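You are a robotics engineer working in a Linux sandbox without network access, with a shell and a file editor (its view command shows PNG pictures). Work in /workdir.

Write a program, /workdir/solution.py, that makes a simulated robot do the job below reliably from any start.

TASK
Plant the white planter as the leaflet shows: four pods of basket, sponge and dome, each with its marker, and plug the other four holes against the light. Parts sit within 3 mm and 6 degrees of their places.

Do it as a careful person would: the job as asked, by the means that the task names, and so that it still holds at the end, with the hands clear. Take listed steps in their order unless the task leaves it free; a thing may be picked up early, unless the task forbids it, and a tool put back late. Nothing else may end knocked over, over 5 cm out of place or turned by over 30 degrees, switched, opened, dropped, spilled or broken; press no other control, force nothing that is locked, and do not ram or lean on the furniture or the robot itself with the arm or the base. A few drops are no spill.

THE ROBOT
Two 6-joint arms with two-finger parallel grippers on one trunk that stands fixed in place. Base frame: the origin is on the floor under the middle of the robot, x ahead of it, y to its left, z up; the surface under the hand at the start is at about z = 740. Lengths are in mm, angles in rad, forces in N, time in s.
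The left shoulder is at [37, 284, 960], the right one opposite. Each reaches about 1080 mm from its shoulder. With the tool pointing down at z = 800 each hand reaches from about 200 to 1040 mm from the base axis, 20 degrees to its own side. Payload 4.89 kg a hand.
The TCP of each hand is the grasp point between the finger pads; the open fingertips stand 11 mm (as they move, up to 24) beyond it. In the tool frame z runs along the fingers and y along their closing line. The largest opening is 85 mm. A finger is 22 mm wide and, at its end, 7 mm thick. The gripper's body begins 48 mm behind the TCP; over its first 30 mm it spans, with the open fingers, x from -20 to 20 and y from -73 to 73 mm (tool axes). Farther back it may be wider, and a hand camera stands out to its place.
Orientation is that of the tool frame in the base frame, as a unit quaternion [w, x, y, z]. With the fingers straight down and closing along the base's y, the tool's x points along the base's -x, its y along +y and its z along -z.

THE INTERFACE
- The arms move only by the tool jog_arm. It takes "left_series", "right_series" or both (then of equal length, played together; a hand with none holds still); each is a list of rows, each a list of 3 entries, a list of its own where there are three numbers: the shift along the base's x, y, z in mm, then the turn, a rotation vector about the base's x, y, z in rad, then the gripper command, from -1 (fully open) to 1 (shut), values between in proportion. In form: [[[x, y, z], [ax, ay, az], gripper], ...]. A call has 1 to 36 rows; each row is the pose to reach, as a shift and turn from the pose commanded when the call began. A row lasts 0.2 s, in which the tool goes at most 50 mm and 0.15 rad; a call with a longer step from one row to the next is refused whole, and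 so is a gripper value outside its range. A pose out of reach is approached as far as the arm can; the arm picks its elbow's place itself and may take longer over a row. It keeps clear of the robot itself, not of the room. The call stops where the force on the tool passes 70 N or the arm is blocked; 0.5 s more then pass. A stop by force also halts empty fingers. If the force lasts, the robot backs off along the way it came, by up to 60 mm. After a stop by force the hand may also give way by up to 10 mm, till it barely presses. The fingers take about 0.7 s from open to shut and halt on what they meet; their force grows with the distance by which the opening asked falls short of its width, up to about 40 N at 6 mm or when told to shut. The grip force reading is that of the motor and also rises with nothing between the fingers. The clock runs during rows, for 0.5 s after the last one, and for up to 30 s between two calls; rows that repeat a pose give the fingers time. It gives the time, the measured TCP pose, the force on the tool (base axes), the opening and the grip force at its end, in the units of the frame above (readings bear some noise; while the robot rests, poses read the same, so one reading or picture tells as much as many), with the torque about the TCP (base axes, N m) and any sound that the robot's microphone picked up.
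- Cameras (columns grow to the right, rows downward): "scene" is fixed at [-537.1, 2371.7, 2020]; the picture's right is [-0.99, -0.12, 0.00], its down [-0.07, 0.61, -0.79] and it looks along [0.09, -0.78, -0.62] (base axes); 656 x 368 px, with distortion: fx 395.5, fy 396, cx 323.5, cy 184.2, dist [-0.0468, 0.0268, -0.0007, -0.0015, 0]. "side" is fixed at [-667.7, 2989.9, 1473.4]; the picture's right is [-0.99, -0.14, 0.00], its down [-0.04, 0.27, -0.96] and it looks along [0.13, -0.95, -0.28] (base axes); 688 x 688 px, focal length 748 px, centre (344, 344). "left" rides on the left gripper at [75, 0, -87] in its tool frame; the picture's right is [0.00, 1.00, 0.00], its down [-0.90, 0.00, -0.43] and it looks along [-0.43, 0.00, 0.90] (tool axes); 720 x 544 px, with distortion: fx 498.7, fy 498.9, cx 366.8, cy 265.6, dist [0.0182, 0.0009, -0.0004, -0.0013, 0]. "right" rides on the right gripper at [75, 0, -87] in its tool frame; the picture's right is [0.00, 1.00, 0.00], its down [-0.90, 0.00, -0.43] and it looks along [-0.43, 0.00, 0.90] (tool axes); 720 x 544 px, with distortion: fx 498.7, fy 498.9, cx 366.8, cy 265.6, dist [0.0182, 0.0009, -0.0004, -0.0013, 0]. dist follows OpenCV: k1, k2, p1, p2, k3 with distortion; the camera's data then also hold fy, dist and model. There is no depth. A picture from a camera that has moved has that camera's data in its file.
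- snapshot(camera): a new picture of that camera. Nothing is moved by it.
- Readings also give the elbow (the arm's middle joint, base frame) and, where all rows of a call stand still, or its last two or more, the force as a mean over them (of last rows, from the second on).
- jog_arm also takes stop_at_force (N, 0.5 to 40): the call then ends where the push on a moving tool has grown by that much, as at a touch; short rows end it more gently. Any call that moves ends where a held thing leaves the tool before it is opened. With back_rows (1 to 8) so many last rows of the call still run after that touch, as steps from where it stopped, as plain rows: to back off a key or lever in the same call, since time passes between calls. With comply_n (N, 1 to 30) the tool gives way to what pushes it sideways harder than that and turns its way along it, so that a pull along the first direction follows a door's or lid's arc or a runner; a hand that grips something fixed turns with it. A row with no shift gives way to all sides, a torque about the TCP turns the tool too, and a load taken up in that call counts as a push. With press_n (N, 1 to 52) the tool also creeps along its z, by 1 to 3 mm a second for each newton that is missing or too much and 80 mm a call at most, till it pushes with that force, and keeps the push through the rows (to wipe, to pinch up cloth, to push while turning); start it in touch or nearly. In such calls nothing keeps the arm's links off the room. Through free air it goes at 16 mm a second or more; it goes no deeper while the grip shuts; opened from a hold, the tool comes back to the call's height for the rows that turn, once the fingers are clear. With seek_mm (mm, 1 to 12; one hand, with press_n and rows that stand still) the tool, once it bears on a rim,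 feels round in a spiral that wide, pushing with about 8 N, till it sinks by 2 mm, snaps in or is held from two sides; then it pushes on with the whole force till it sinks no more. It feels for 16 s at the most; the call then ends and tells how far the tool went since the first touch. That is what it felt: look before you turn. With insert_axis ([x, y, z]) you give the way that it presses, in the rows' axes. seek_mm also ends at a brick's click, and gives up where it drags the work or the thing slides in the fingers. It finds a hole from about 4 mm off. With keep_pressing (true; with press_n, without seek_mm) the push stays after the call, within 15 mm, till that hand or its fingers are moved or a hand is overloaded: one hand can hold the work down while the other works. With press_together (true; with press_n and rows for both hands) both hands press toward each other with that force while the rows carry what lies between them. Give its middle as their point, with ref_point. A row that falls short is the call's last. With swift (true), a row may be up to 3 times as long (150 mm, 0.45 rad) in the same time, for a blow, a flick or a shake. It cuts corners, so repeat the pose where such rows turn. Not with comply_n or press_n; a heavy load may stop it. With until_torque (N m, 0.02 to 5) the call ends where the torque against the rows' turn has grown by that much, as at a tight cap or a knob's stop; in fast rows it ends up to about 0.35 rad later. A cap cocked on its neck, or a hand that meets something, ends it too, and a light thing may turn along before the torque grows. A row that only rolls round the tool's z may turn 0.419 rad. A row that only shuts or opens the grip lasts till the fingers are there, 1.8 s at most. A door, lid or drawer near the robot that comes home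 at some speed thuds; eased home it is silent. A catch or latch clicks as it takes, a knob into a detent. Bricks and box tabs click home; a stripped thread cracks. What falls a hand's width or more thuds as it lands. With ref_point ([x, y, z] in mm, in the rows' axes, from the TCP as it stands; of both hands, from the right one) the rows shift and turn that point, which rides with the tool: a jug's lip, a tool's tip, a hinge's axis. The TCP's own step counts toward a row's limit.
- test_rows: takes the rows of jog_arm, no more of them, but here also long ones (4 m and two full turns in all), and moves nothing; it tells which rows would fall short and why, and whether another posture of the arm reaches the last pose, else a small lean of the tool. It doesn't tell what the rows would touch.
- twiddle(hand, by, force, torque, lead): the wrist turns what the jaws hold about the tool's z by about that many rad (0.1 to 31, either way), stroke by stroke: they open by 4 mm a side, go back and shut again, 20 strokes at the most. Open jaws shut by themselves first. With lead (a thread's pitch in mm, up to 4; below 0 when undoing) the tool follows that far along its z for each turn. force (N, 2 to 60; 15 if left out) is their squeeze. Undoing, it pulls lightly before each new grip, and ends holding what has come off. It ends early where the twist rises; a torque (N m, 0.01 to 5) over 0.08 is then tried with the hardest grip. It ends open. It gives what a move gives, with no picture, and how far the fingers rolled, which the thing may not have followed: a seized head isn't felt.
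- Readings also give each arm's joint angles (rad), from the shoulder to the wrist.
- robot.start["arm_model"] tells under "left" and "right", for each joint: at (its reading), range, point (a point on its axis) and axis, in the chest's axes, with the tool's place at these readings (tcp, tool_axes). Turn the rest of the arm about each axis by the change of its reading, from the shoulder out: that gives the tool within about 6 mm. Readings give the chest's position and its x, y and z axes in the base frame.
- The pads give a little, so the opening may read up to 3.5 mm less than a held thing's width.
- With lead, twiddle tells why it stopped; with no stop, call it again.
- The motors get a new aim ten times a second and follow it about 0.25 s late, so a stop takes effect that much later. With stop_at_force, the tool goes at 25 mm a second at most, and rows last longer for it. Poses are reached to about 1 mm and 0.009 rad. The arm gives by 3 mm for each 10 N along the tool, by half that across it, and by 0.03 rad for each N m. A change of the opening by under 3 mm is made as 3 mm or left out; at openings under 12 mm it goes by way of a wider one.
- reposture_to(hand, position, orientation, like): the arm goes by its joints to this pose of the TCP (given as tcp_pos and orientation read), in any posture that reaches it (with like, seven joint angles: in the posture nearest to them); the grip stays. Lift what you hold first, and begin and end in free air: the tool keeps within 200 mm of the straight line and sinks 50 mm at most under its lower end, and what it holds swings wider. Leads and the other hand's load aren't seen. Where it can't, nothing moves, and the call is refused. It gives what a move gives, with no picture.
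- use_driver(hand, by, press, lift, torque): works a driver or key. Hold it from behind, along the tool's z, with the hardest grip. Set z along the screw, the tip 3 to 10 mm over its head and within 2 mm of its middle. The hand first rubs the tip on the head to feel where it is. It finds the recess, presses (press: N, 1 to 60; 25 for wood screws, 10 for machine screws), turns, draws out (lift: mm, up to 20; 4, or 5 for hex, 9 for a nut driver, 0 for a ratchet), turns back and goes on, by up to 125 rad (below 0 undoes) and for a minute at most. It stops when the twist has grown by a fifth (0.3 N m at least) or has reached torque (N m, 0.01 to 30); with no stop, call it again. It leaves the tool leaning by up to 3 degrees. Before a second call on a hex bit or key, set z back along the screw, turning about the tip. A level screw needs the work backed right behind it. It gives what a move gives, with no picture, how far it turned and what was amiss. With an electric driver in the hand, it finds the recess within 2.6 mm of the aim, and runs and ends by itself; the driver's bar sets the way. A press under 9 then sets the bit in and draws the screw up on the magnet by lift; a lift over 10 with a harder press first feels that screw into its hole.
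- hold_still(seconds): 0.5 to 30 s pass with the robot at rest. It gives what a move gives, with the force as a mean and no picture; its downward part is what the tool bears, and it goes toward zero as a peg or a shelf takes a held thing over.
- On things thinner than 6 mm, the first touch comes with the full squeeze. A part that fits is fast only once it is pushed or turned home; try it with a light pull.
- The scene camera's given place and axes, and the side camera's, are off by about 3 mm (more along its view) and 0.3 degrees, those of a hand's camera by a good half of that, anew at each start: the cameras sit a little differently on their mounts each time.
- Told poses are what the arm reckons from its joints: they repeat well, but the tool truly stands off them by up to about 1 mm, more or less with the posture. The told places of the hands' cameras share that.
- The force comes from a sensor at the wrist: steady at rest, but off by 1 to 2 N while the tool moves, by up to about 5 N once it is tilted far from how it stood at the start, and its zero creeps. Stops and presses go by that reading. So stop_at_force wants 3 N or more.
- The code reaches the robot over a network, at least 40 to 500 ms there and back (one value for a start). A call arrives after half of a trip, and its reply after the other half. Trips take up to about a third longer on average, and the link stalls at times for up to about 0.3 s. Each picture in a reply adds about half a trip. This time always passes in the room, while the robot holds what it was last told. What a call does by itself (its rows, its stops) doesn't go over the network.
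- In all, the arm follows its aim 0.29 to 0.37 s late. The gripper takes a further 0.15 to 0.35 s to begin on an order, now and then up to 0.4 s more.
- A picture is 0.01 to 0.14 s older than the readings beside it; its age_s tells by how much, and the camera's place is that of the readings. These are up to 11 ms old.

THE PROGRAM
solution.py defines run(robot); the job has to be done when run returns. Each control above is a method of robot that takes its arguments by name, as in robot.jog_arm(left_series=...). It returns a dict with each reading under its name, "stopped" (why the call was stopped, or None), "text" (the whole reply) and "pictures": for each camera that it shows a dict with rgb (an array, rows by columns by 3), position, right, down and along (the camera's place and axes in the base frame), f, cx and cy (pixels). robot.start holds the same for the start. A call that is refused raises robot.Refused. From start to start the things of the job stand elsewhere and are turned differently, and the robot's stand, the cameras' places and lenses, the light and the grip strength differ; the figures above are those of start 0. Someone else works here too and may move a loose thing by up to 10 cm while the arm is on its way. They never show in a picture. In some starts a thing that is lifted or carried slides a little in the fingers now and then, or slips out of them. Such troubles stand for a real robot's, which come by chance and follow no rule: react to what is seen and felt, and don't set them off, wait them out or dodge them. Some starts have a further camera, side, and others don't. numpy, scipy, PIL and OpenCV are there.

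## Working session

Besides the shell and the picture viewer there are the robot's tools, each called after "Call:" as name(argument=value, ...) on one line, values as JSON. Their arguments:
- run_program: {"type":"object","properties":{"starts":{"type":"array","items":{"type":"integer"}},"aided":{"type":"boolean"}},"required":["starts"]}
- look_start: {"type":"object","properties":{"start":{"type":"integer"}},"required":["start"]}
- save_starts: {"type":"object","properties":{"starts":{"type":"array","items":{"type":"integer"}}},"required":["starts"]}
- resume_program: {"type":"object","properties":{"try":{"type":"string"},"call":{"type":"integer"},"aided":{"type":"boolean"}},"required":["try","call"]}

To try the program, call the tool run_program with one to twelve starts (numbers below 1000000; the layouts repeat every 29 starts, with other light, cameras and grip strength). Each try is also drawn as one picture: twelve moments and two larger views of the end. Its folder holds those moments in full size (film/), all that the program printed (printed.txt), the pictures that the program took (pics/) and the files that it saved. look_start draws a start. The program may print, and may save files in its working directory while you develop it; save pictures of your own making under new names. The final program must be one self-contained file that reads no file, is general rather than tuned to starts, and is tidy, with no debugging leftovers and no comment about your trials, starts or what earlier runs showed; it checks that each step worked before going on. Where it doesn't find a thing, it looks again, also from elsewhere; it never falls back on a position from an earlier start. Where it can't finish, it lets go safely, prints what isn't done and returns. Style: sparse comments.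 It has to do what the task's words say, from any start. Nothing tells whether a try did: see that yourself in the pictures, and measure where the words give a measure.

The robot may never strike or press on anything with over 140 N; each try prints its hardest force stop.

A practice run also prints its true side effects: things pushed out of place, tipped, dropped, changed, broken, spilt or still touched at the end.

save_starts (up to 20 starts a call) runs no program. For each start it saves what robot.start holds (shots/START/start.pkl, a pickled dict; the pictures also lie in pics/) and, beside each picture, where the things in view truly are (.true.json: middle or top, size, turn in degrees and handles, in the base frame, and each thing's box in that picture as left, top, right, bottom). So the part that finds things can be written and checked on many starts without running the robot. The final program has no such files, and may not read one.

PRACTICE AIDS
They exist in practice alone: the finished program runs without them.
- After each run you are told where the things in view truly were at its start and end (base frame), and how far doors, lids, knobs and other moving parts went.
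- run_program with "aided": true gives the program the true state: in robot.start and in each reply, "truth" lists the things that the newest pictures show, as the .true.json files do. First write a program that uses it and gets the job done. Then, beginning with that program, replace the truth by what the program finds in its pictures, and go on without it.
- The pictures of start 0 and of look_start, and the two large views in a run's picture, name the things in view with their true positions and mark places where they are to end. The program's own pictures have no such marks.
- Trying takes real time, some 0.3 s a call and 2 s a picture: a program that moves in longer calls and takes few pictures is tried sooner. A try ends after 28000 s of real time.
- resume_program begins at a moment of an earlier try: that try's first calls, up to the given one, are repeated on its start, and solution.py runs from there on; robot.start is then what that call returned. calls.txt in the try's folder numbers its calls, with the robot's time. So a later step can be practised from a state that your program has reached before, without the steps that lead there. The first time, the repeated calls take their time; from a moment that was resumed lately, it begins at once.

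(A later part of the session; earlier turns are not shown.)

```bash
cd /workdir; cat src/g_plan.py src/h_job.py src/z_dev.py
```

```text
# ---------------------------------------------------------------- ways, viewpoints and grasps

JOINT_RADII = [66, 66, 72, 60, 78]
MAX_TOOL_TILT = 63.0


def hand_spheres(opening):
    """The gripper and its camera as spheres (x, y, z, radius) in the tool's frame."""
    inner, tip, link = opening / 2, finger_reach(opening), min(73, opening / 2 + 45)
    widths = (-11, -5.5, 0, 5.5, 11)
    half = [(x, y, tip - back, 0) for x in widths for y in (inner, inner + 7) for back in (0, 7, 16, 26, 36)]
    half += [(x, inner + 14.5, tip - back, 0) for x in widths for back in (7, 18, 30)]
    half += [(0, inner + 13, tip - 44, 15), (0, inner + 20, tip - 58, 19), (0, link - 19, -58, 24), (0, 22, -68, 24)]
    middle = [(0, 0, -104, 44), (0, 0, -140, 44), (0, 0, -180, 50), (52, 0, -97, 34), (76, 0, -95, 34)]
    return np.vstack([half, np.multiply(half, [1, -1, 1, 1]), middle])


def clearance(room, arm, poses, opening, parts, held=None):
    """For each pose, the least distance of the arm, and of what it holds, from everything else."""
    hand = hand_spheres(opening)
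    if held is not None:
        hand = np.vstack([hand, np.pad(held.points()[::2], ((0, 0), (0, 1)))])
    points = np.array([np.vstack([p + hand[:, :3] @ R.T, arm.posture(p, R).joints]) for p, R in poses])
    off = points - arm.rest * [1, -1, 1]
    other_arm = corner_distance(np.hypot(off[..., 0], off[..., 1]) - 95, -25 - off[..., 2])
    return (np.minimum(room.distance(points, parts), other_arm) - np.r_[hand[:, 3], JOINT_RADII]).min(axis=1)


def route(room, arm, p, R):
    """Poses that lead there, straight or over the top of things; None if there is no such way."""
    parts, start, goal = room.parts(), (arm.p, arm.R), (p, R)
    step = 45 if arm.held is None else 32

    def gaps(poses):
        return clearance(room, arm, poses, arm.opening, parts, arm.held)

    def fine(a, b, need):
        poses = arm.way(*a, *b, step=18)
        return all(arm.reaches(*pose) for pose in poses[1:]) and (gaps(poses) >= need(np.array([q for q, _ in poses]))).all()

    first, last = gaps([start, goal])
    if fine(start, goal, lambda q: np.minimum(24, np.minimum(first + 0.2 * np.linalg.norm(q - arm.p, axis=1),
                                                             last + 0.2 * np.linalg.norm(q - p, axis=1)) - 2)):
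        return arm.way(*start, *goal, step)
    for back, height in itertools.product((0, 70, 150), (830, 870, 910, 950, 1000, 1060, 1130)):
        up, over = (((q - back * unit((q - arm.base) * [1, 1, 0])) * [1, 1, 0] + max(q[2], height) * Z, axes)
                    for q, axes in (start, goal))
        if (min(gaps([up, over])) >= 22 and fine(start, up, lambda q: min(first, 10) - 3)
                and fine(over, goal, lambda q: min(last, 10) - 3) and fine(up, over, lambda q: 20)):
            legs = [arm.way(*a, *b, size) for a, b, size in ((start, up, 30), (up, over, step), (over, goal, 28))
                    if norm(a[0] - b[0]) + 100 * norm(a[1] - b[1]) > 0.5]
            return [pose for leg in legs for pose in leg + leg[-1:]][:-1]
    return None


def sight_gap(room, eye, target, parts):
    """How far the line of sight through the target, down to the table, keeps from what would hide or back it."""
    level = DECK if target[2] > DECK - 30 and room.level(target) == DECK else TABLE
    end = eye + (target - eye) * (eye[2] - level) / max(eye[2] - target[2], 1)
    line = np.linspace(eye, end, 40)
    gap = np.minimum(room.leaflet_distance(line), parts_distance(line, parts, 70)).min()
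    if level == TABLE:
        edge = min((end - room.table.min(axis=0))[:2].min(), (room.table.max(axis=0) - end)[:2].min())
        gap = min(gap, room.planter_distance(line).min(), edge)
    return gap


def viewpoints(room, arm, target, tilt, distance, azimuth=None, earlier=(), parts=None):
    """Tool poses for a look at the target, the best first: as near the wishes as may be, unlike earlier views."""
    now, options = arm.posture(arm.p, arm.R).twist, []
    for turned, lean, scale in itertools.product(range(0, 360, 20), (1, 0.7, 0.4, 0), (1, 1.3, 1.7)):
        toward = leaning(turned, tilt * lean)
        p, R = arm.viewpoint(target, toward, distance * scale, turned - 180, above=7)
        if arm.reaches(p, R):
            twist = arm.posture(p, R).twist
            cost = 3 * (1 - lean) + 2.5 * (scale - 1) + abs(twist - now) / 200 + (twist / 130) ** 2
            cost += sum(max(0, 1.3 * tilt - angle(toward, view.at - target)) / (0.3 * tilt) for view in earlier)
            if azimuth is not None:
                cost += angle(heading(turned), heading(azimuth)) / 15
            if parts is not None:
                cost += np.clip(28 - sight_gap(room, target + toward * distance * scale, target, parts), 0, 45) / 9
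            options.append((cost, p, R))
    for _, p, R in sorted(options, key=lambda option: option[0]):
        if clearance(room, arm, [(p, R)], arm.opening, room.parts())[0] > 26:
            yield p, R


# piece: the one that is gripped; height: where on the axis; depth: how far the fingertips should reach past that;
# asks: the openings that are asked in turn until the grip bites; fits: whether the part can be set in its place so.
Grip = namedtuple("Grip", "piece height width depth asks flat fits")
GRIPS = {"basket": [Grip(1, 22.75, 41.5, 9, [36], False, True), Grip(0, -14, 23, 8, [19], False, False)],
         "sponge": [Grip(0, 14, 23.5, 9, [20], False, True), Grip(0, -10, 19, 8, [15.5], False, False)],
         "dome": [Grip(2, 1.5, 33, 7.5, [37.5, 34.4, 31.3], False, True), Grip(1, -9, 39, 7, [37.5, 34.4], False, False)],
         "plug": [Grip(2, 6, 3, 4.9, [0], True, True), Grip(1, -2.5, 39.5, 6, [35], False, False)],
         "marker": [Grip(3, 34, 3, 9, [0], True, True), Grip(2, -2, 5, 4, [0], False, True)]}
MAX_DROP = {"basket": 17, "sponge": 30, "dome": 2, "plug": 2, "marker": 12}
Plan = namedtuple("Plan", "cost grip p R opening site")


def family(kind):
    return kind.name.split()[-1]


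@functools.cache
def grasps(name):
    """The tool poses, in the part's frame, at which the pads meet nothing but the gripped piece."""
    pieces, found = pieces_of(KINDS[name], -99), []
    for grip in GRIPS[family(KINDS[name])]:
        rest = np.vstack([np.zeros((0, 3))] + [piece for i, piece in enumerate(pieces) if i != grip.piece])
        tip = finger_reach(grip.width)
        for azimuth, lean in itertools.product((0, 180) if grip.flat else range(0, 360, 15), range(-180, 180, 10)):
            R = tool_axes(-leaning(azimuth, lean), heading(azimuth + 90))
            for aside, share in itertools.product((0, -5, 5, -8, 8), (1, 0.7, 0.45)):
                p = grip.height * Z - R @ [aside, 0, tip - share * grip.depth]
                x, y, z = ((rest - p) @ R).T
                if not ((abs(y) > grip.width / 2 - 0.5) & (abs(x) < 13) & (z < tip + 2) | (z < -44)).any():
                    cost = 2 * (1 - share) + (aside / 7) ** 2 + (0 if grip.fits else 1) + 2 * (grip.width == 5)
                    found.append((cost, grip, lean, p, R))
    return found


def in_hand(part, p, R):
    """The part in the frame of a tool at this pose."""
    return Part(part.kind, (part.p - p) @ R, R.T @ part.R)


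def release_opening(grip):
    return max(grip.width + 9, 16)


def plan_placing(room, arm, held, grip, sites, parts):
    """The best (cost, site, tool place, tool axes) for letting the held part go in one of the sites, or None."""
    kind, options = held.kind, []
    hand = hand_spheres(release_opening(grip))
    lowest = ((hand[:, :3] - held.p) @ held.axis - hand[:, 3]).min()
    drop = max(0, RIM + 1 - (kind.seat + lowest))
    if drop > MAX_DROP[family(kind)] or angle(held.axis, -Z) > MAX_TOOL_TILT:
        return None
    for site, yaw in itertools.product(sites, (0, 180) if kind.plate else range(0, 360, 15)):
        seated = room.seated(kind, site)
        R = turn(Z, yaw) @ seated.R @ held.R.T
        p = seated.p + drop * Z - R @ held.p
        if arm.reaches(p, R) and arm.reaches(p + 70 * Z, R):
            cost = drop / 25 + (arm.posture(p, R).twist / 110) ** 2 + 3 * (bool(kind.hue) and yaw == 180)
            options.append((cost + (R[:, 2] @ unit(arm.base - p) + 0.5) * 0.6, site, p, R))
    for option in sorted(options, key=lambda option: option[0]):
        p, R = option[2:]
        gaps = clearance(room, arm, [(p, R), (p + 30 * Z, R), (p - 45 * R[:, 2], R)], release_opening(grip), parts)
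        if gaps[0] > 0.5 and min(gaps[1:]) > 9:
            return option
    return None


def plan_grasp(room, arm, part, sites):
    """The best way to take the part so that it can be set in a site or, failing that, laid down better."""
    parts, placings, best, options = room.parts(but=part), {}, None, []
    if not part.kind.plate and part.tilt > 1:
        part = part.moved(part.p, pointing(part.axis, Z))
    for cost, grip, lean, p, R in grasps(part.kind.name):
        p, R = part.p + part.R @ p, part.R @ R
        tilt = np.degrees(np.arccos(np.clip(-R[2, 2], -1, 1)))
        if tilt < MAX_TOOL_TILT - 8:
            direct = grip.fits and abs(lean) < MAX_TOOL_TILT
            cost += (tilt / 45) ** 2 + 3 * R[2, 1] ** 2 + ((lean / 45) ** 2 if direct else 9 + abs(lean) / 30)
            options.append((cost + 0.25 * (1 + R[0, 0]), grip, lean, p, R, direct))
    for cost, grip, lean, p, R, direct in sorted(options, key=lambda option: option[0]):
        if best and cost > best.cost - 0.2:
            break
        back = p - 40 * R[:, 2]
        if not (arm.reaches(p, R) and arm.reaches(back, R) and arm.reaches(p + 55 * Z, R)):
            continue
        cost += 0.3 * (arm.posture(p, R).twist / 110) ** 2
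        site = None
        if direct:
            held = in_hand(part, p, R)
            key = (grip.height, lean, round(held.p[0]), round(held.p[2]), part.kind.plate and round(held.R[0, 0] + held.R[1, 0] / 3, 1))
            if key not in placings:
                placings[key] = plan_placing(room, arm, held, grip, sites, parts)
            cost, site = (cost + placings[key][0], placings[key][1]) if placings[key] else (cost + 9, None)
        for extra, opening in ((0, max(grip.width + 15, 24)), (0.8, max(grip.width + 9, 14))):
            if best and cost + extra > best.cost:
                break
            lower = finger_reach(grip.width) - finger_reach(opening)
            gaps = clearance(room, arm, [(p + (lower - d) * R[:, 2], R) for d in (0, 8, 20, 40)], opening, parts)
            total = cost + extra + max(0, 5 - gaps.min()) ** 2 / 5
            if gaps.min() > 0.2 and gaps[-1] > 5 and (best is None or total < best.cost):
                best = Plan(total, grip, p, R, opening, site)
    return best


def inspection_poses(room, arm, R, then):
    """Tool places, the best first, at which the camera sees the held part against bare wood."""
    parts, options = room.parts(), []
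    for dx, dy, z in itertools.product(range(-160, 161, 40), range(-160, 161, 40), (TABLE + 105, TABLE + 165)):
        p = np.array([arm.p[0] + dx, arm.p[1] + dy, z - (R @ arm.held.p)[2]])
        part = arm.carried(p, R)
        if arm.reaches(p, R) and room.level(part.p) < DECK:
            gap = sight_gap(room, p + R @ arm.camera_at, part.p, parts)
            options.append(((norm(p - arm.p) + norm(then - p)) / 150 + max(0, 55 - gap) / 14, p))
    for _, p in sorted(options, key=lambda option: option[0]):
        if clearance(room, arm, [(p, R)], arm.opening, parts, arm.held)[0] > 24:
            yield p, R


def resting_poses(room, arm):
    """Tool poses, the best first, for laying the held part in the open, upright or so that it is easier to take."""
    parts, kind = room.parts(), arm.held.kind
    spots = grid(np.arange(room.table[:, 0].min() + 50, 900, 30), arm.sign * np.arange(0, 540, 30), 0)
    spots[:, 2] = room.level(spots)
    space = np.minimum(parts_distance(spots + 15 * Z, parts, 110), room.leaflet_distance(spots + 60 * Z) / 1.5)
    space = np.minimum(space, room.planter_distance(spots + 60 * Z) / 1.5)
    spot_costs = np.where((room.level(spots, 32) == room.level(spots, -32)) & (space > 40) & (spots[:, 2] <= BOARD),
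                          np.linalg.norm(spots - arm.p, axis=1) / 300 + (110 - np.minimum(space, 110)) / 30, np.inf)
    options = []
    for pitch, yaw in itertools.product(np.arange(-60, 61, 4), range(-120, 121, 30)):
        R = turn(Z, yaw) @ turn(Y, pitch) @ upright_tool()
        part = arm.carried(np.zeros(3), R)
        if part.tilt < 3 and not kind.hue:
            cost = 0
        else:
            cost = 3 + (part.tilt / 20 if kind in (DOME, PLUG) else abs(part.tilt - 82) / 8) + 0.7 * part.axis[0]
        hand = hand_spheres(arm.opening)
        lowest = min(part.points()[:, 2].min() - 0.8, (hand[:, :3] @ R[2] - hand[:, 3]).min() - 2.5)
        if part.points()[:, 2].min() - lowest < 12:
            cost += (part.points()[:, 2].min() - lowest) / 5 + (yaw / 150) ** 2
            options += [(cost + spot_costs[i], spots[i] - [part.p[0], part.p[1], lowest], R)
                        for i in np.argsort(spot_costs)[:40]]
    for cost, p, R in sorted(options, key=lambda option: option[0]):
        if np.isfinite(cost) and arm.reaches(p, R) and arm.reaches(p + 50 * Z, R):
            gaps = clearance(room, arm, [(p, R), (p + 20 * Z, R)], arm.opening + 14, parts)
            if gaps[0] > 1 and gaps[1] > 12:
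                yield p, R
# ---------------------------------------------------------------- the job

class Job:
    def __init__(self, robot):
        self.left, self.right = Arm(robot, "left"), Arm(robot, "right")
        self.room, self.colours = None, {}

    # -------- moving and looking

    def go(self, arm, poses, tries=12):
        """Moves to the first of these poses that there is a free way to."""
        for p, R in itertools.islice(poses, tries):
            way = route(self.room, arm, p, R)
            if way:
                self.check(arm, arm.play(way, settle=2))
                return p, R
        raise Setback("there is no free way for the arm")

    def check(self, arm, stopped):
        if arm.held is not None and not self.holds(arm):
            raise Setback(f"the {arm.held.kind.name} slipped out of the fingers")
        if stopped:
            raise Setback(f"the arm stopped: {stopped}")

    def holds(self, arm):
        return arm.opening > arm.asked + (1.2 if arm.asked == 0 else 0.35) and arm.squeeze > 1.2

    def park(self, arm):
        if norm(arm.p - arm.rest) > 20:
            self.go(arm, [(arm.rest, upright_tool())])

    def use(self, arm):
        self.park(self.right if arm is self.left else self.left)
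        return arm

    def view(self, arm, target, tilt, distance, **wishes):
        arm.asked = 85.0 if clearance(self.room, arm, [(arm.p, arm.R)], 85, self.room.parts())[0] > 5 else arm.asked
        self.go(arm, viewpoints(self.room, arm, np.array(target, float), tilt, distance, **wishes))
        arm.set_opening(85.0)
        return arm.look()

    def overview(self, arm, y):
        """Two looks from high above, for which nothing about the table need be known."""
        views = []
        for x, tilt, distance in ((490, 5, 600), (780, 22, 640)):
            arm.play(arm.way(arm.p, arm.R, *arm.viewpoint(np.array([x, y, TABLE]), leaning(180, tilt), distance, 0, 8)))
            views.append(arm.look())
        arm.play(arm.way(arm.p, arm.R, arm.rest, upright_tool()))
        return views

    def survey(self):
        views = self.overview(self.right, -280) + self.overview(self.left, 230)
        pose = find_planter(views)
        if pose is None:
            views += self.overview(self.left, 30)
            pose = find_planter(views)
        if pose is None:
            raise Setback("the planter was not found")
        self.room = Room(views, pose)
        for arm in (self.right, self.left):
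            self.calibrate(self.use(arm))
            for view in views:
                view.mount(view.arm.mount_error)
            self.scan(arm, [view for view in views if view.arm is arm])

    def calibrate(self, arm):
        """Fixes the planter's pose, and how the camera sits on the hand, from three sides."""
        room = self.room
        middle = np.array([*room.planter[:2], DECK])
        views = [self.view(arm, middle, tilt, distance, azimuth=azimuth)
                 for azimuth, tilt, distance in ((180 + 80 * arm.sign, 18, 300), (180, 5, 280), (180 - 80 * arm.sign, 18, 300))]
        pose = max((fit_planter(views, room.planter + [0, 0, flip]) for flip in (0, 180)), key=lambda fit: fit[1])[0]
        room.planter, count = fit_planter(views, pose, (4, 2.5, 2, 2), calibrate=True)
        if count < 200:
            raise Setback("the planter's holes were not found")
        self.read_rings(views)

    def read_rings(self, views):
        """Which slot has the ring of which marker's colour."""
        points = placed(np.vstack([slot + 6.7 * RING for slot in SLOTS]), self.room.planter)
        pale, green = (known_mean(np.array([sample(view.seen(getattr(view, name)), view.project(points))
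                                            for view in views]).reshape(len(views), 8, -1), (0, 2), 0)
                       for name in ("pale", "green"))
        colours = np.column_stack([pale, green])
        ringed = np.argsort(-np.linalg.norm(colours - np.median(colours, axis=0), axis=1))[:4]
        hues = unit([marker.hue for marker in MARKERS])
        order = max(itertools.permutations(ringed), key=lambda slots: (unit(colours[list(slots)]) * hues).sum())
        self.colours = {marker.name: int(slot) for marker, slot in zip(MARKERS, order)}

    def scan(self, arm, views=()):
        """Finds the board and the loose parts on this arm's side anew."""
        room = self.room
        x, y, _ = room.boards[arm.sign][1]
        middle = (x, y - 20 * arm.sign, TABLE + 20)
        views = list(views) + [self.view(arm, middle, tilt, 470, azimuth=azimuth)
                               for azimuth, tilt in ((180 + 70 * arm.sign, 24), (180, 22), (180 - 70 * arm.sign, 16))]
        room.find_board(views, arm.sign)
        room.loose = [part for part in room.loose if (part.p[1] - room.planter[1]) * arm.sign < 0]
        room.find_parts(views, [kind for kind in KINDS.values() if room.left_of(kind)])
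        room.align_marker_rack()

    def examine(self, arm, part):
        """The part's pose from close by."""
        room, high, views, images = self.room, part.p[2] > DECK, [], []
        others = room.parts(but=part)
        for _ in range(3):
            views.append(self.view(arm, part.p, 45, 200, earlier=views, parts=others))
            images.append(room.evidence(views[-1], part.kind, others, high))
            if len(views) > 1:
                found = room.fit_part(views, images, part.kind, part.p)
                if found.misfit < 0.25:
                    break
        if found.misfit > 0.45:
            raise Setback(f"the {part.kind.name} is no longer where it was")
        found.failures = part.failures
        room.loose[room.loose.index(part)] = found
        return found

    # -------- taking a part

    def take(self, arm, part, plan):
        room, grip = self.room, plan.grip
        arm.set_opening(plan.opening)
        self.go(arm, [(plan.p - 40 * plan.R[:, 2], plan.R)])
        view = arm.look()
        patch = [Patch(view, room.evidence(view, part.kind, room.parts(but=part), part.p[2] > DECK), part, 128)]
        seen = fit_outline(patch, part, np.eye(6)[:2], (2, 1.2, 0.8, 0.8), stiffness=1.0)
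        if misfit(patch, seen) > 0.5 or norm(seen.p - part.p) > 5:
            raise Setback(f"the {part.kind.name} is no longer where it was")
        p = plan.p + seen.p - part.p
        self.check(arm, arm.home_in(p - 20 * plan.R[:, 2], plan.R, 8))
        if arm.home_in(p, plan.R, 3.5, stop_at_force=5):
            if norm(arm.at - p) > 4:
                raise Setback(f"the fingers met something on the way to the {part.kind.name}")
            arm.slide(0.5 * Z, 1)
        for ask in grip.asks:
            arm.set_opening(ask)
            if arm.squeeze > 2.5:
                break
        if not self.holds(arm) or abs(arm.opening - grip.width) > 7:
            raise Setback(f"the {part.kind.name} was not gripped")
        room.loose.remove(part)
        arm.held = in_hand(seen, arm.at, arm.axes)
        arm.held.failures = part.failures
        anchor = arm.held.p + grip.height * arm.held.axis
        arm.held.p[1] -= anchor[1]
        rises = np.cumsum([1, 2, 3, 4, 5, 6, 8, 10, 10, 6])
        self.check(arm, arm.play([(arm.p + rise * Z, arm.R) for rise in rises]))

    def measure_held(self, arm, view, grip):
        """Where the part truly sits between the fingers."""
        room, (at, axes) = self.room, view.tool
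        part = arm.carried(at, axes)
        patch = [Patch(view, room.evidence(view, part.kind, room.parts(), room.level(part.p) == DECK), part, 160)]
        swing = axes[:, 1] / 25
        moves = np.vstack([np.column_stack([axes.T, np.zeros((3, 3))]),
                           np.r_[np.cross(swing, -grip.height * part.axis), swing]])
        part = fit_outline(patch, part, moves, (2.5, 2, 1.2, 0.8, 0.6, 0.6), stiffness=np.array([0.3, 2, 0.12, 0.25]))
        held = in_hand(part, at, axes)
        held.failures, held.misfit = arm.held.failures, misfit(patch, part)
        return held

    # -------- putting it down

    def let_go(self, arm, opening):
        arm.held = None
        arm.set_opening(opening)
        arm.slide(-45 * arm.R[:, 2], 12)

    def insert(self, arm, grip, sites):
        room, kind = self.room, arm.held.kind
        for attempt in range(3):
            placing = plan_placing(room, arm, arm.held, grip, sites, room.parts())
            if placing is None:
                return False
            self.go(arm, inspection_poses(room, arm, placing[3], placing[2]))
            arm.held = self.measure_held(arm, arm.look(), grip)
            placing = plan_placing(room, arm, arm.held, grip, sites, room.parts())
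            if placing is None:
                return False
            _, site, p, R = placing
            entry = RIM + kind.half - arm.carried(p, R).p[2]
            self.go(arm, [(p + (entry + 20) * Z, R)])

            view = arm.look()
            covered = view.outlines(room.parts() + [arm.carried(*view.tool)], grow=5)
            pose, count = fit_planter([view], room.planter, (4, 2.5, 2), covered=[covered], doubt=1.0)
            local = (SLOTS if kind.hue else HOLES)[[site]]
            p = p + placed(local, pose)[0] - placed(local, room.planter)[0]
            self.check(arm, arm.home_in(p + (entry + 2) * Z, R, 6, settle=2))
            stopped = arm.home_in(p, R, 4 if kind in (BASKET, SPONGE) else 3 if kind.hue else 1.5, stop_at_force=4)
            self.check(arm, None)
            if not stopped or arm.at[2] - p[2] < min(0.4 * entry, 8):
                room.set.add((kind.name, site))
                self.let_go(arm, release_opening(grip))
                return True
            self.check(arm, arm.slide((p[2] + entry + 20 - arm.p[2]) * Z, 8))
        raise Setback(f"the {kind.name} did not go into its hole")

    def lay_down(self, arm):
        """Puts the held part on a free spot, from where it can be taken afresh."""
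        p, R = self.go(arm, ((p + 25 * Z, R) for p, R in resting_poses(self.room, arm)))
        arm.home_in(p - 25 * Z, R, 3, stop_at_force=4)
        part = arm.carried(arm.at, arm.axes)
        part.failures += 1
        self.room.loose.append(part)
        self.let_go(arm, arm.opening + 14)

    # -------- the steps

    def bring(self, kind, sites):
        room = self.room
        if not room.loose_of(kind):
            raise Setback(f"no loose {kind.name} is in sight")
        part = min(room.loose_of(kind), key=lambda part: 3 * part.failures + part.tilt / 60 + part.p[0] / 1000)
        part.failures += 1
        arm = self.use(self.left if part.p[1] > room.planter[1] else self.right)
        part = self.examine(arm, part)
        plan = plan_grasp(room, arm, part, sites)
        if plan is None:
            raise Setback(f"there is no way to take the {kind.name}")
        self.take(arm, part, plan)
        if plan.site is None or not self.insert(arm, plan.grip, sites):
            self.lay_down(arm)

    def recover(self):
        for arm in (self.left, self.right):
            if norm(arm.p - arm.rest) > 20:
                if arm.held is not None and self.holds(arm):
                    self.lay_down(arm)
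                else:
                    self.let_go(arm, max(arm.asked, arm.opening + 12))
                self.scan(arm)

    def fill(self, kind, sites):
        for _ in range(3 * len(sites) + 3):
            empty = [site for site in sites if (kind.name, site) not in self.room.set]
            if not empty:
                break
            try:
                self.bring(kind, empty)
            except Setback as setback:
                print("Trying again:", setback)
                self.recover()

    def inspect(self, arm):
        middle = np.array([*self.room.planter[:2], DECK])
        return [self.view(self.use(arm), middle, 33, 300, azimuth=azimuth) for azimuth in (130, 230)]

    def plant(self):
        self.survey()
        pods = sorted(self.colours.values())
        for kind in (BASKET, SPONGE, DOME):
            self.fill(kind, pods)
            self.inspect(self.right if kind is DOME else self.left)
        self.fill(PLUG, [site for site in range(8) if site not in pods])
        self.inspect(self.right)
        for marker in MARKERS:
            self.fill(marker, [self.colours[marker.name]])
        self.inspect(self.right)
        self.park(self.right)


def run(robot):
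    Job(robot).plant()
# ======== DEV HOOKS (not in the final program)
import pickle as _pk, time as _tm, traceback as _tb
_LOG=[]; _T0=_tm.time(); _STATE={'n':0,'truth':None,'t':0}
class _Rec:
    def __init__(s,r): s.r=r; s.start=r.start; s.Refused=r.Refused; _LOG.append(('start',None,s.slim(r.start)))
    def slim(s,o):
        o=dict(o); o['pictures']={k:{a:b for a,b in v.items() if a!='rgb'} for k,v in (o.get('pictures') or {}).items()}; return o
    def __getattr__(s,n):
        f=getattr(s.r,n)
        def g(**k):
            o=f(**k); _STATE['n']+=1; _STATE['t']=o.get('time',0); _LOG.append((n,k,s.slim(o)))
            if o.get('truth'): _STATE['truth']=o['truth']
            if o.get('stopped'): _p('   stopped:',o['stopped'][:90])
            if 'heard' in o['text']: _p('   heard:',o['text'].partition('heard:')[2].partition('\n')[0])
            return o
        return g
def _p(*a): print('[%d %.0f]'%(_STATE['n'],_STATE['t']),*a)
def _d(q): return '%s %s t%.0f az%.0f m%.2f%s'%(q.kind.name[:6],q.p.round(1).tolist(),q.tilt,np.degrees(np.arctan2(q.axis[1],q.axis[0])),q.misfit,' sunk' if q.cut>-99 else '')
def _tr(q):
    T=_STATE['truth']
    if not T: return ''
    T=T['things'] if isinstance(T,dict) else T
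    c=[t for t in T if q.kind.name.split()[0] in t['name'] and 'board' not in t['name']]
    if not c: return ''
    t=min(c,key=lambda t:norm(q.p-t['centre'])); return ' | true d%s t%d y%d'%((q.p-t['centre']).round(1).tolist(),t['tilt'],t['yaw'])
def _wrap(o,n,after):
    f=getattr(o,n) if not isinstance(o,dict) else o[n]
    def g(*a,**k):
        t=_tm.time(); r=f(*a,**k)
        try: after(r,_tm.time()-t,*a,**k)
        except Exception: _tb.print_exc()
        return r
    if isinstance(o,dict): o[n]=g
    else: setattr(o,n,g)
_G=globals()
_wrap(Job,'examine',lambda r,t,*a:_p('examine',_d(r),_tr(r)))
_wrap(Job,'scan',lambda r,t,j,arm,*a:_p('scan',arm.name,j.room.boards[arm.sign][1].round(),' '.join('%s(%d,%d t%d m%.2f)'%(q.kind.name[:4],q.p[0],q.p[1],q.tilt,q.misfit) for q in j.room.loose if (q.p[1]-j.room.planter[1])*arm.sign>0)))
_wrap(Job,'calibrate',lambda r,t,j,arm:_p('calibrate',j.room.planter.round(1),arm.mount_error[:3].round(1),j.colours.values()))
_wrap(_G,'plan_grasp',lambda r,t,room,arm,part,*a:_p('plan',r and 'c%.1f w%s open%d tool tilt %.0f lean %.0f twist %.0f site %s'%(r.cost,r.grip.width,r.opening,angle(r.R[:,2],-Z),angle(r.R[:,2],-part.axis),arm.posture(r.p,r.R).twist,r.site),'%.1fs'%t))
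_wrap(Job,'take',lambda r,t,j,arm,part,plan:_p('took ask%.1f w%.1f f%.1f'%(arm.asked,arm.opening,arm.squeeze),arm.held.p.round(1)))
_wrap(Job,'measure_held',lambda r,t,j,arm,view,grip:_p('held',(r.p-arm.held.p).round(1),'rot%.1f m%.2f'%(angle(r.axis,arm.held.axis),r.misfit),_tr(r.moved(view.tool[0]+view.tool[1]@r.p,r.R))))
_wrap(_G,'fit_planter',lambda r,t,views,pose,*a,**k:k.get('doubt') and _p('deck',(r[0]-pose).round(2),r[1]))
_f=Job.let_go
def _lg(j,arm,opening):
    if arm.held is not None: _p('release',_d(arm.carried(arm.at,arm.axes)),'F',arm.force.round(1).tolist(),'w%.1f'%arm.opening)
    _f(j,arm,opening)
Job.let_go=_lg
_run=run
def run(robot):
    try: _run(_Rec(robot))
    except Exception: _tb.print_exc(file=__import__('sys').stdout)
    finally:
        if type(robot).__name__!='Replay': _pk.dump(_LOG,open('log.pkl','wb'))
        _p('end real %.0fs cpu %.0fs'%(_tm.time()-_T0,_tm.process_time()))
```

```bash
cd /workdir; ls dev; cat dev/lib.py dev/replay.py dev/t12.py dev/calls.py dev/pics.py dev/x.sh
```

```text
calls.py
cam.py
data.py
e.py
e_dome.py
e_dome2.py
e_survey.py
exbase.py
explore0.py
lib.py
mont.py
pics.py
prof.py
replay.py
t.py
t1.py
t10.py
t11.py
t12.py
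t2.py
t3.py
t4.py
t5.py
t6.py
t7.py
t8.py
t9.py
x.sh
import sys,glob,types,numpy as np,cv2,time
sys.path.insert(0,'/workdir/dev')
import data
src=''.join(open(f).read()+'\n' for f in sorted(glob.glob('/workdir/src/[a-y]_*.py')))
open('/tmp/built.py','w').write(src)
exec(compile(src,'/tmp/built.py','exec'),globals())
class FakeArm:
    def __init__(s,name): s.name=name; s.mount_error=np.zeros(6); s.wood=None; s.sign=1 if name=='left' else -1
def load(s,tags=None,arms=('left','right')):
    log,T=data.survey(s); A={n:FakeArm(n) for n in('left','right')}; V=[]
    for l in log:
        if (tags and l['tag'] not in tags) or l['arm'] not in arms: continue
        a=A[l['arm']]; a.at,a.axes,a.opening=l['at'],l['axes'],l['opening']
        v=View(a,data.picture(l['file'])); v.tag=l['tag']; v.file=l['file']; V.append(v)
    return V,T,A
def truth(T,name): return [t for t in T if t['name']==name]
def sheet(ims,cols,path='/workdir/pics/m.png',scale=1):
    ims=[cv2.cvtColor(i,cv2.COLOR_GRAY2RGB) if i.ndim==2 else i for i in ims]
    ims=[cv2.resize(i,None,fx=scale,fy=scale,interpolation=cv2.INTER_AREA if scale<1 else cv2.INTER_CUBIC) for i in ims]
    while len(ims)%cols: ims.append(ims[0]*0)
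    cv2.imwrite(path,np.vstack([np.hstack(ims[i:i+cols]) for i in range(0,len(ims),cols)])[:,:,::-1])
def u8(a,lo,hi): return (np.nan_to_num(np.clip((a-lo)/(hi-lo),0,1),nan=.5)*255).astype(np.uint8)
def setup(s):
    V,T,A=load(s); over=[v for v in V if v.tag.startswith('over')]
    pose=find_planter(over)
    cal={n:[v for v in V if v.tag=='cal' and v.arm.name==n] for n in A}
    pose=max((fit_planter(cal['right'],pose+[0,0,f]) for f in(0,180)),key=lambda f:f[1])[0]
    for n in A:
        pose=fit_planter(cal[n],pose,calibrate=True)[0]
    for v in V: v.mount(v.arm.mount_error)
    room=Room(over,pose); [room.find_board([v for v in V if v.tag!="cal" and v.arm.sign==k],k) for k in(1,-1)]; return V,T,A,room
KN={'pod basket':BASKET,'sown peat sponge':SPONGE,'pod dome':DOME,'hole plug':PLUG}
KN.update({m.name:m for m in MARKERS})
def overlay(w,part,size=110,span=110,image=None):
    px=w.project(part.p); sc=size/(span*w.focal[0]/norm(part.p-w.at))
    M=np.column_stack([np.eye(2),-(px-size/2/sc)])*sc
    i=np.ascontiguousarray(cv2.warpAffine(w.rgb if image is None else cv2.cvtColor(u8(image,0,1),cv2.COLOR_GRAY2RGB),M,(size,size)).clip(0,255).astype(np.uint8))
    k=0;P=(w.project(part.points())@M[:,:2].T+M[:,2])
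    for pc in part.pieces:
        cv2.polylines(i,[(cv2.convexHull(P[k:k+len(pc)].astype(np.float32))*16).astype(np.int32)],True,(255,0,0),1,cv2.LINE_AA,4); k+=len(pc)
    return i
import sys,glob,pickle,json,numpy as np,cv2
sys.path.insert(0,'/workdir/dev')
import lib
from lib import *
class Run:
    def __init__(s,name):
        s.dir=glob.glob('/workdir/runs/%s*'%name)[0]; s.L=pickle.load(open(s.dir+'/log.pkl','rb'))
        F=sorted([x for x in glob.glob(s.dir+'/pics/*.png') if not x.split('/')[-1].startswith('000')],key=lambda x:int(x.split('/')[-1].split('_')[0]))
        s.N=dict(zip([i for i,l in enumerate(s.L) if l[0]=='snapshot'],F))
    def reply(s,i):
        o=dict(s.L[i][2])
        if i in s.N:
            cam=s.L[i][1]['camera']; o['pictures']={cam:dict(o['pictures'][cam],rgb=cv2.imread(s.N[i])[:,:,::-1].copy())}
        return o
    def truth(s,i):
        while not s.L[i][2].get('truth'): i-=1
        return s.L[i][2]['truth']
    def state(s,i):
        "job state saved by the dev hooks at or before call i"
        S=pickle.load(open(s.dir+'/states.pkl','rb')); return S[max(k for k in S if k<=i)]
class Done(BaseException): pass
class Replay:
    Refused=RuntimeError
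    def __init__(s,run,until=10**9): s.run=run; s.start=run.L[0][2]; s.i=0; s.until=until
    def next(s,n,k):
        s.i+=1
        if s.i>s.until or s.i>=len(s.run.L) or s.run.L[s.i][0]!=n: raise Done
        return s.run.reply(s.i)
    def jog_arm(s,**k): return s.next('jog_arm',k)
    def snapshot(s,**k): return s.next('snapshot',k)
def job_at(run,until):
    r=Replay(run,until); j=Job(r)
    try: j.plant()
    except Done: pass
    return j,r.i
def view_at(run,j,i):
    k=i
    cam=run.L[i][1]['camera']; arm=getattr(j,cam)
    while run.L[k][0]=='snapshot': k-=1
    arm.read(run.L[k][2]); r=Replay(run); r.i=i-1; arm.robot=r
    return arm.look()
from replay import *
run=Run('014'); j,n=job_at(run,37); print(n)
pickle.dump((j.room.__dict__|{'loose':[]},[(a.mount_error,a.wood) for a in(j.left,j.right)]),open('/tmp/r14.pkl','wb')) if 0 else 0
ims=[]
for calls,c,yaw in(((512,514),(529,-290,759),65),((544,546),(623,-317,759),-65),((589,591),(767,-317,759),-15)):
    V=[view_at(run,j,i) for i in calls]; I=[j.room.evidence(v,PLUG) for v in V]
    p=Part(PLUG,np.add(c,[1,-1,0]),turn(Z,yaw))
    pa=[Patch(v,i,p,128) for v,i in zip(V,I)]
    p=fit_outline(pa,p,np.eye(6)[:3],(1,.8,.8,.6)); print(p.p-c,misfit(pa,p))
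    for v,i in zip(V,I):
        v.rgb=255*(v.rgb/255)**.5
        ims+=[overlay(v,p,300,60),overlay(v,p,300,60,i)]
sheet(ims,4)
import pickle,sys,glob,numpy as np
run=glob.glob('/workdir/runs/%s*'%sys.argv[1])[0]
L=pickle.load(open(run+'/log.pkl','rb'))
for rng in sys.argv[2:]:
  a,b=map(int,rng.split(':'))
  for i in range(a,b+1):
    n,k,o=L[i]
    if n=='snapshot': print(i,'snap',k['camera']); continue
    h='left' if 'left_series' in k or k.get('hand')=='left' else 'right'
    rows=k.get(h+'_series',[[[0,0,0],0,0]])
    print(i,'t%.1f'%o['time'],h[0],'n%d'%len(rows),'d',np.round(rows[-1][0],1).tolist(),'ask%.1f'%((1-rows[-1][2])*42.5),{a:b for a,b in k.items() if 'series' not in a} or '',o[h+'_tcp_pos'],'w',o[h+'_grip_width'],'g',o[h+'_gripper_force'],'F',o[h+'_force'],(o['stopped'] or '')[:75],o['text'].partition('heard:')[2].partition('\n')[0])
  print()
import cv2,glob,sys,numpy as np
# pics.py run cols scale calls(comma) [x0 y0 x1 y1]; calls = call numbers of snapshots (nth snapshot matched through log)
import pickle
run=glob.glob(f'/workdir/runs/{sys.argv[1]}*')[0]; cols=int(sys.argv[2]); sc=float(sys.argv[3])
F=sorted([x for x in glob.glob(run+'/pics/*.png') if not x.split('/')[-1].startswith('000')],key=lambda x:int(x.split('/')[-1].split('_')[0]))
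L=pickle.load(open(run+'/log.pkl','rb')); N=dict(zip([i for i,l in enumerate(L) if l[0]=='snapshot'],F))
box=[int(v) for v in sys.argv[5:9]] if len(sys.argv)>5 else [0,0,720,544]
im=[]
for c in sys.argv[4].split(','):
    x=N[max(n for n in N if n<=int(c))]
    a=cv2.imread(x)[box[1]:box[3],box[0]:box[2]]
    a=cv2.resize(a,None,fx=sc,fy=sc,interpolation=cv2.INTER_AREA if sc<1 else cv2.INTER_CUBIC)
    cv2.putText(a,c,(3,13),0,.45,(0,255,0),1); im.append(a)
while len(im)%cols: im.append(im[0]*0)
cv2.imwrite('/workdir/pics/m.png',np.vstack([np.hstack(im[i:i+cols]) for i in range(0,len(im),cols)]))
#!/bin/bash
# x.sh exp.py : solution.py = src a..y + experiment
cd /workdir; cat src/[a-y]_*.py > solution.py; echo >> solution.py; cat $1 >> solution.py; python -m py_compile solution.py
```

View /workdir/start0/pics/000_scene.png

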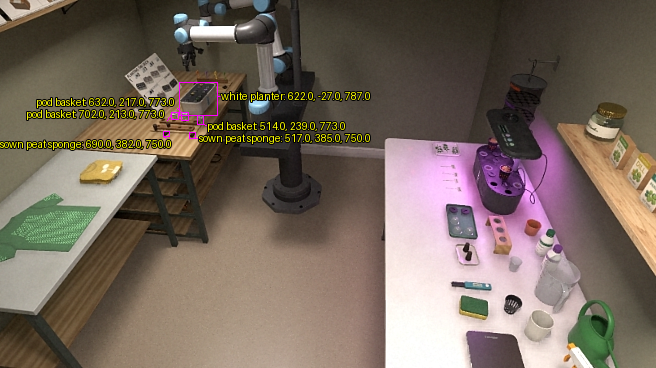

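```bash
cd /workdir/dev; python t12.py; cd ..; ls runs; python dev/pics.py 014 3 0.6 512,514,516,544,546,548; cp pics/m.png pics/m2.png; cd dev; python t12.py
```

```text
38
[ 1.16616067 -1.12006357  0.84003667] 0.10094829253992361
[ 1.17364176 -1.29852164  0.79985343] 0.17642933485243056
[ 1.49859476 -1.10267747  0.91673456] 0.13257397757919123
002_start1
004_start0
005_start0
006_start0
007_start0
008_start0
009_start100
009_start101
010_start102
010_start103
010_start104
010_start105
010_start106
010_start107
010_start108
010_start109
010_start110
010_start111
010_start112
010_start113
011_start114
011_start115
011_start116
011_start117
011_start118
011_start119
011_start120
011_start121
011_start122
011_start123
011_start124
011_start125
012_start126
012_start127
012_start128
013_start0
014_start0
015_start0
015_start1
016_start0
016_start2
016_start6
017_start2
017_start6
018_start2
019_start1
019_start2
020_start1
021_start1
021_start6
38
[ 1.16616067 -1.12006357  0.84003667] 0.10094829253992361
[ 1.17364176 -1.29852164  0.79985343] 0.17642933485243056
[ 1.49859476 -1.10267747  0.91673456] 0.13257397757919123
```

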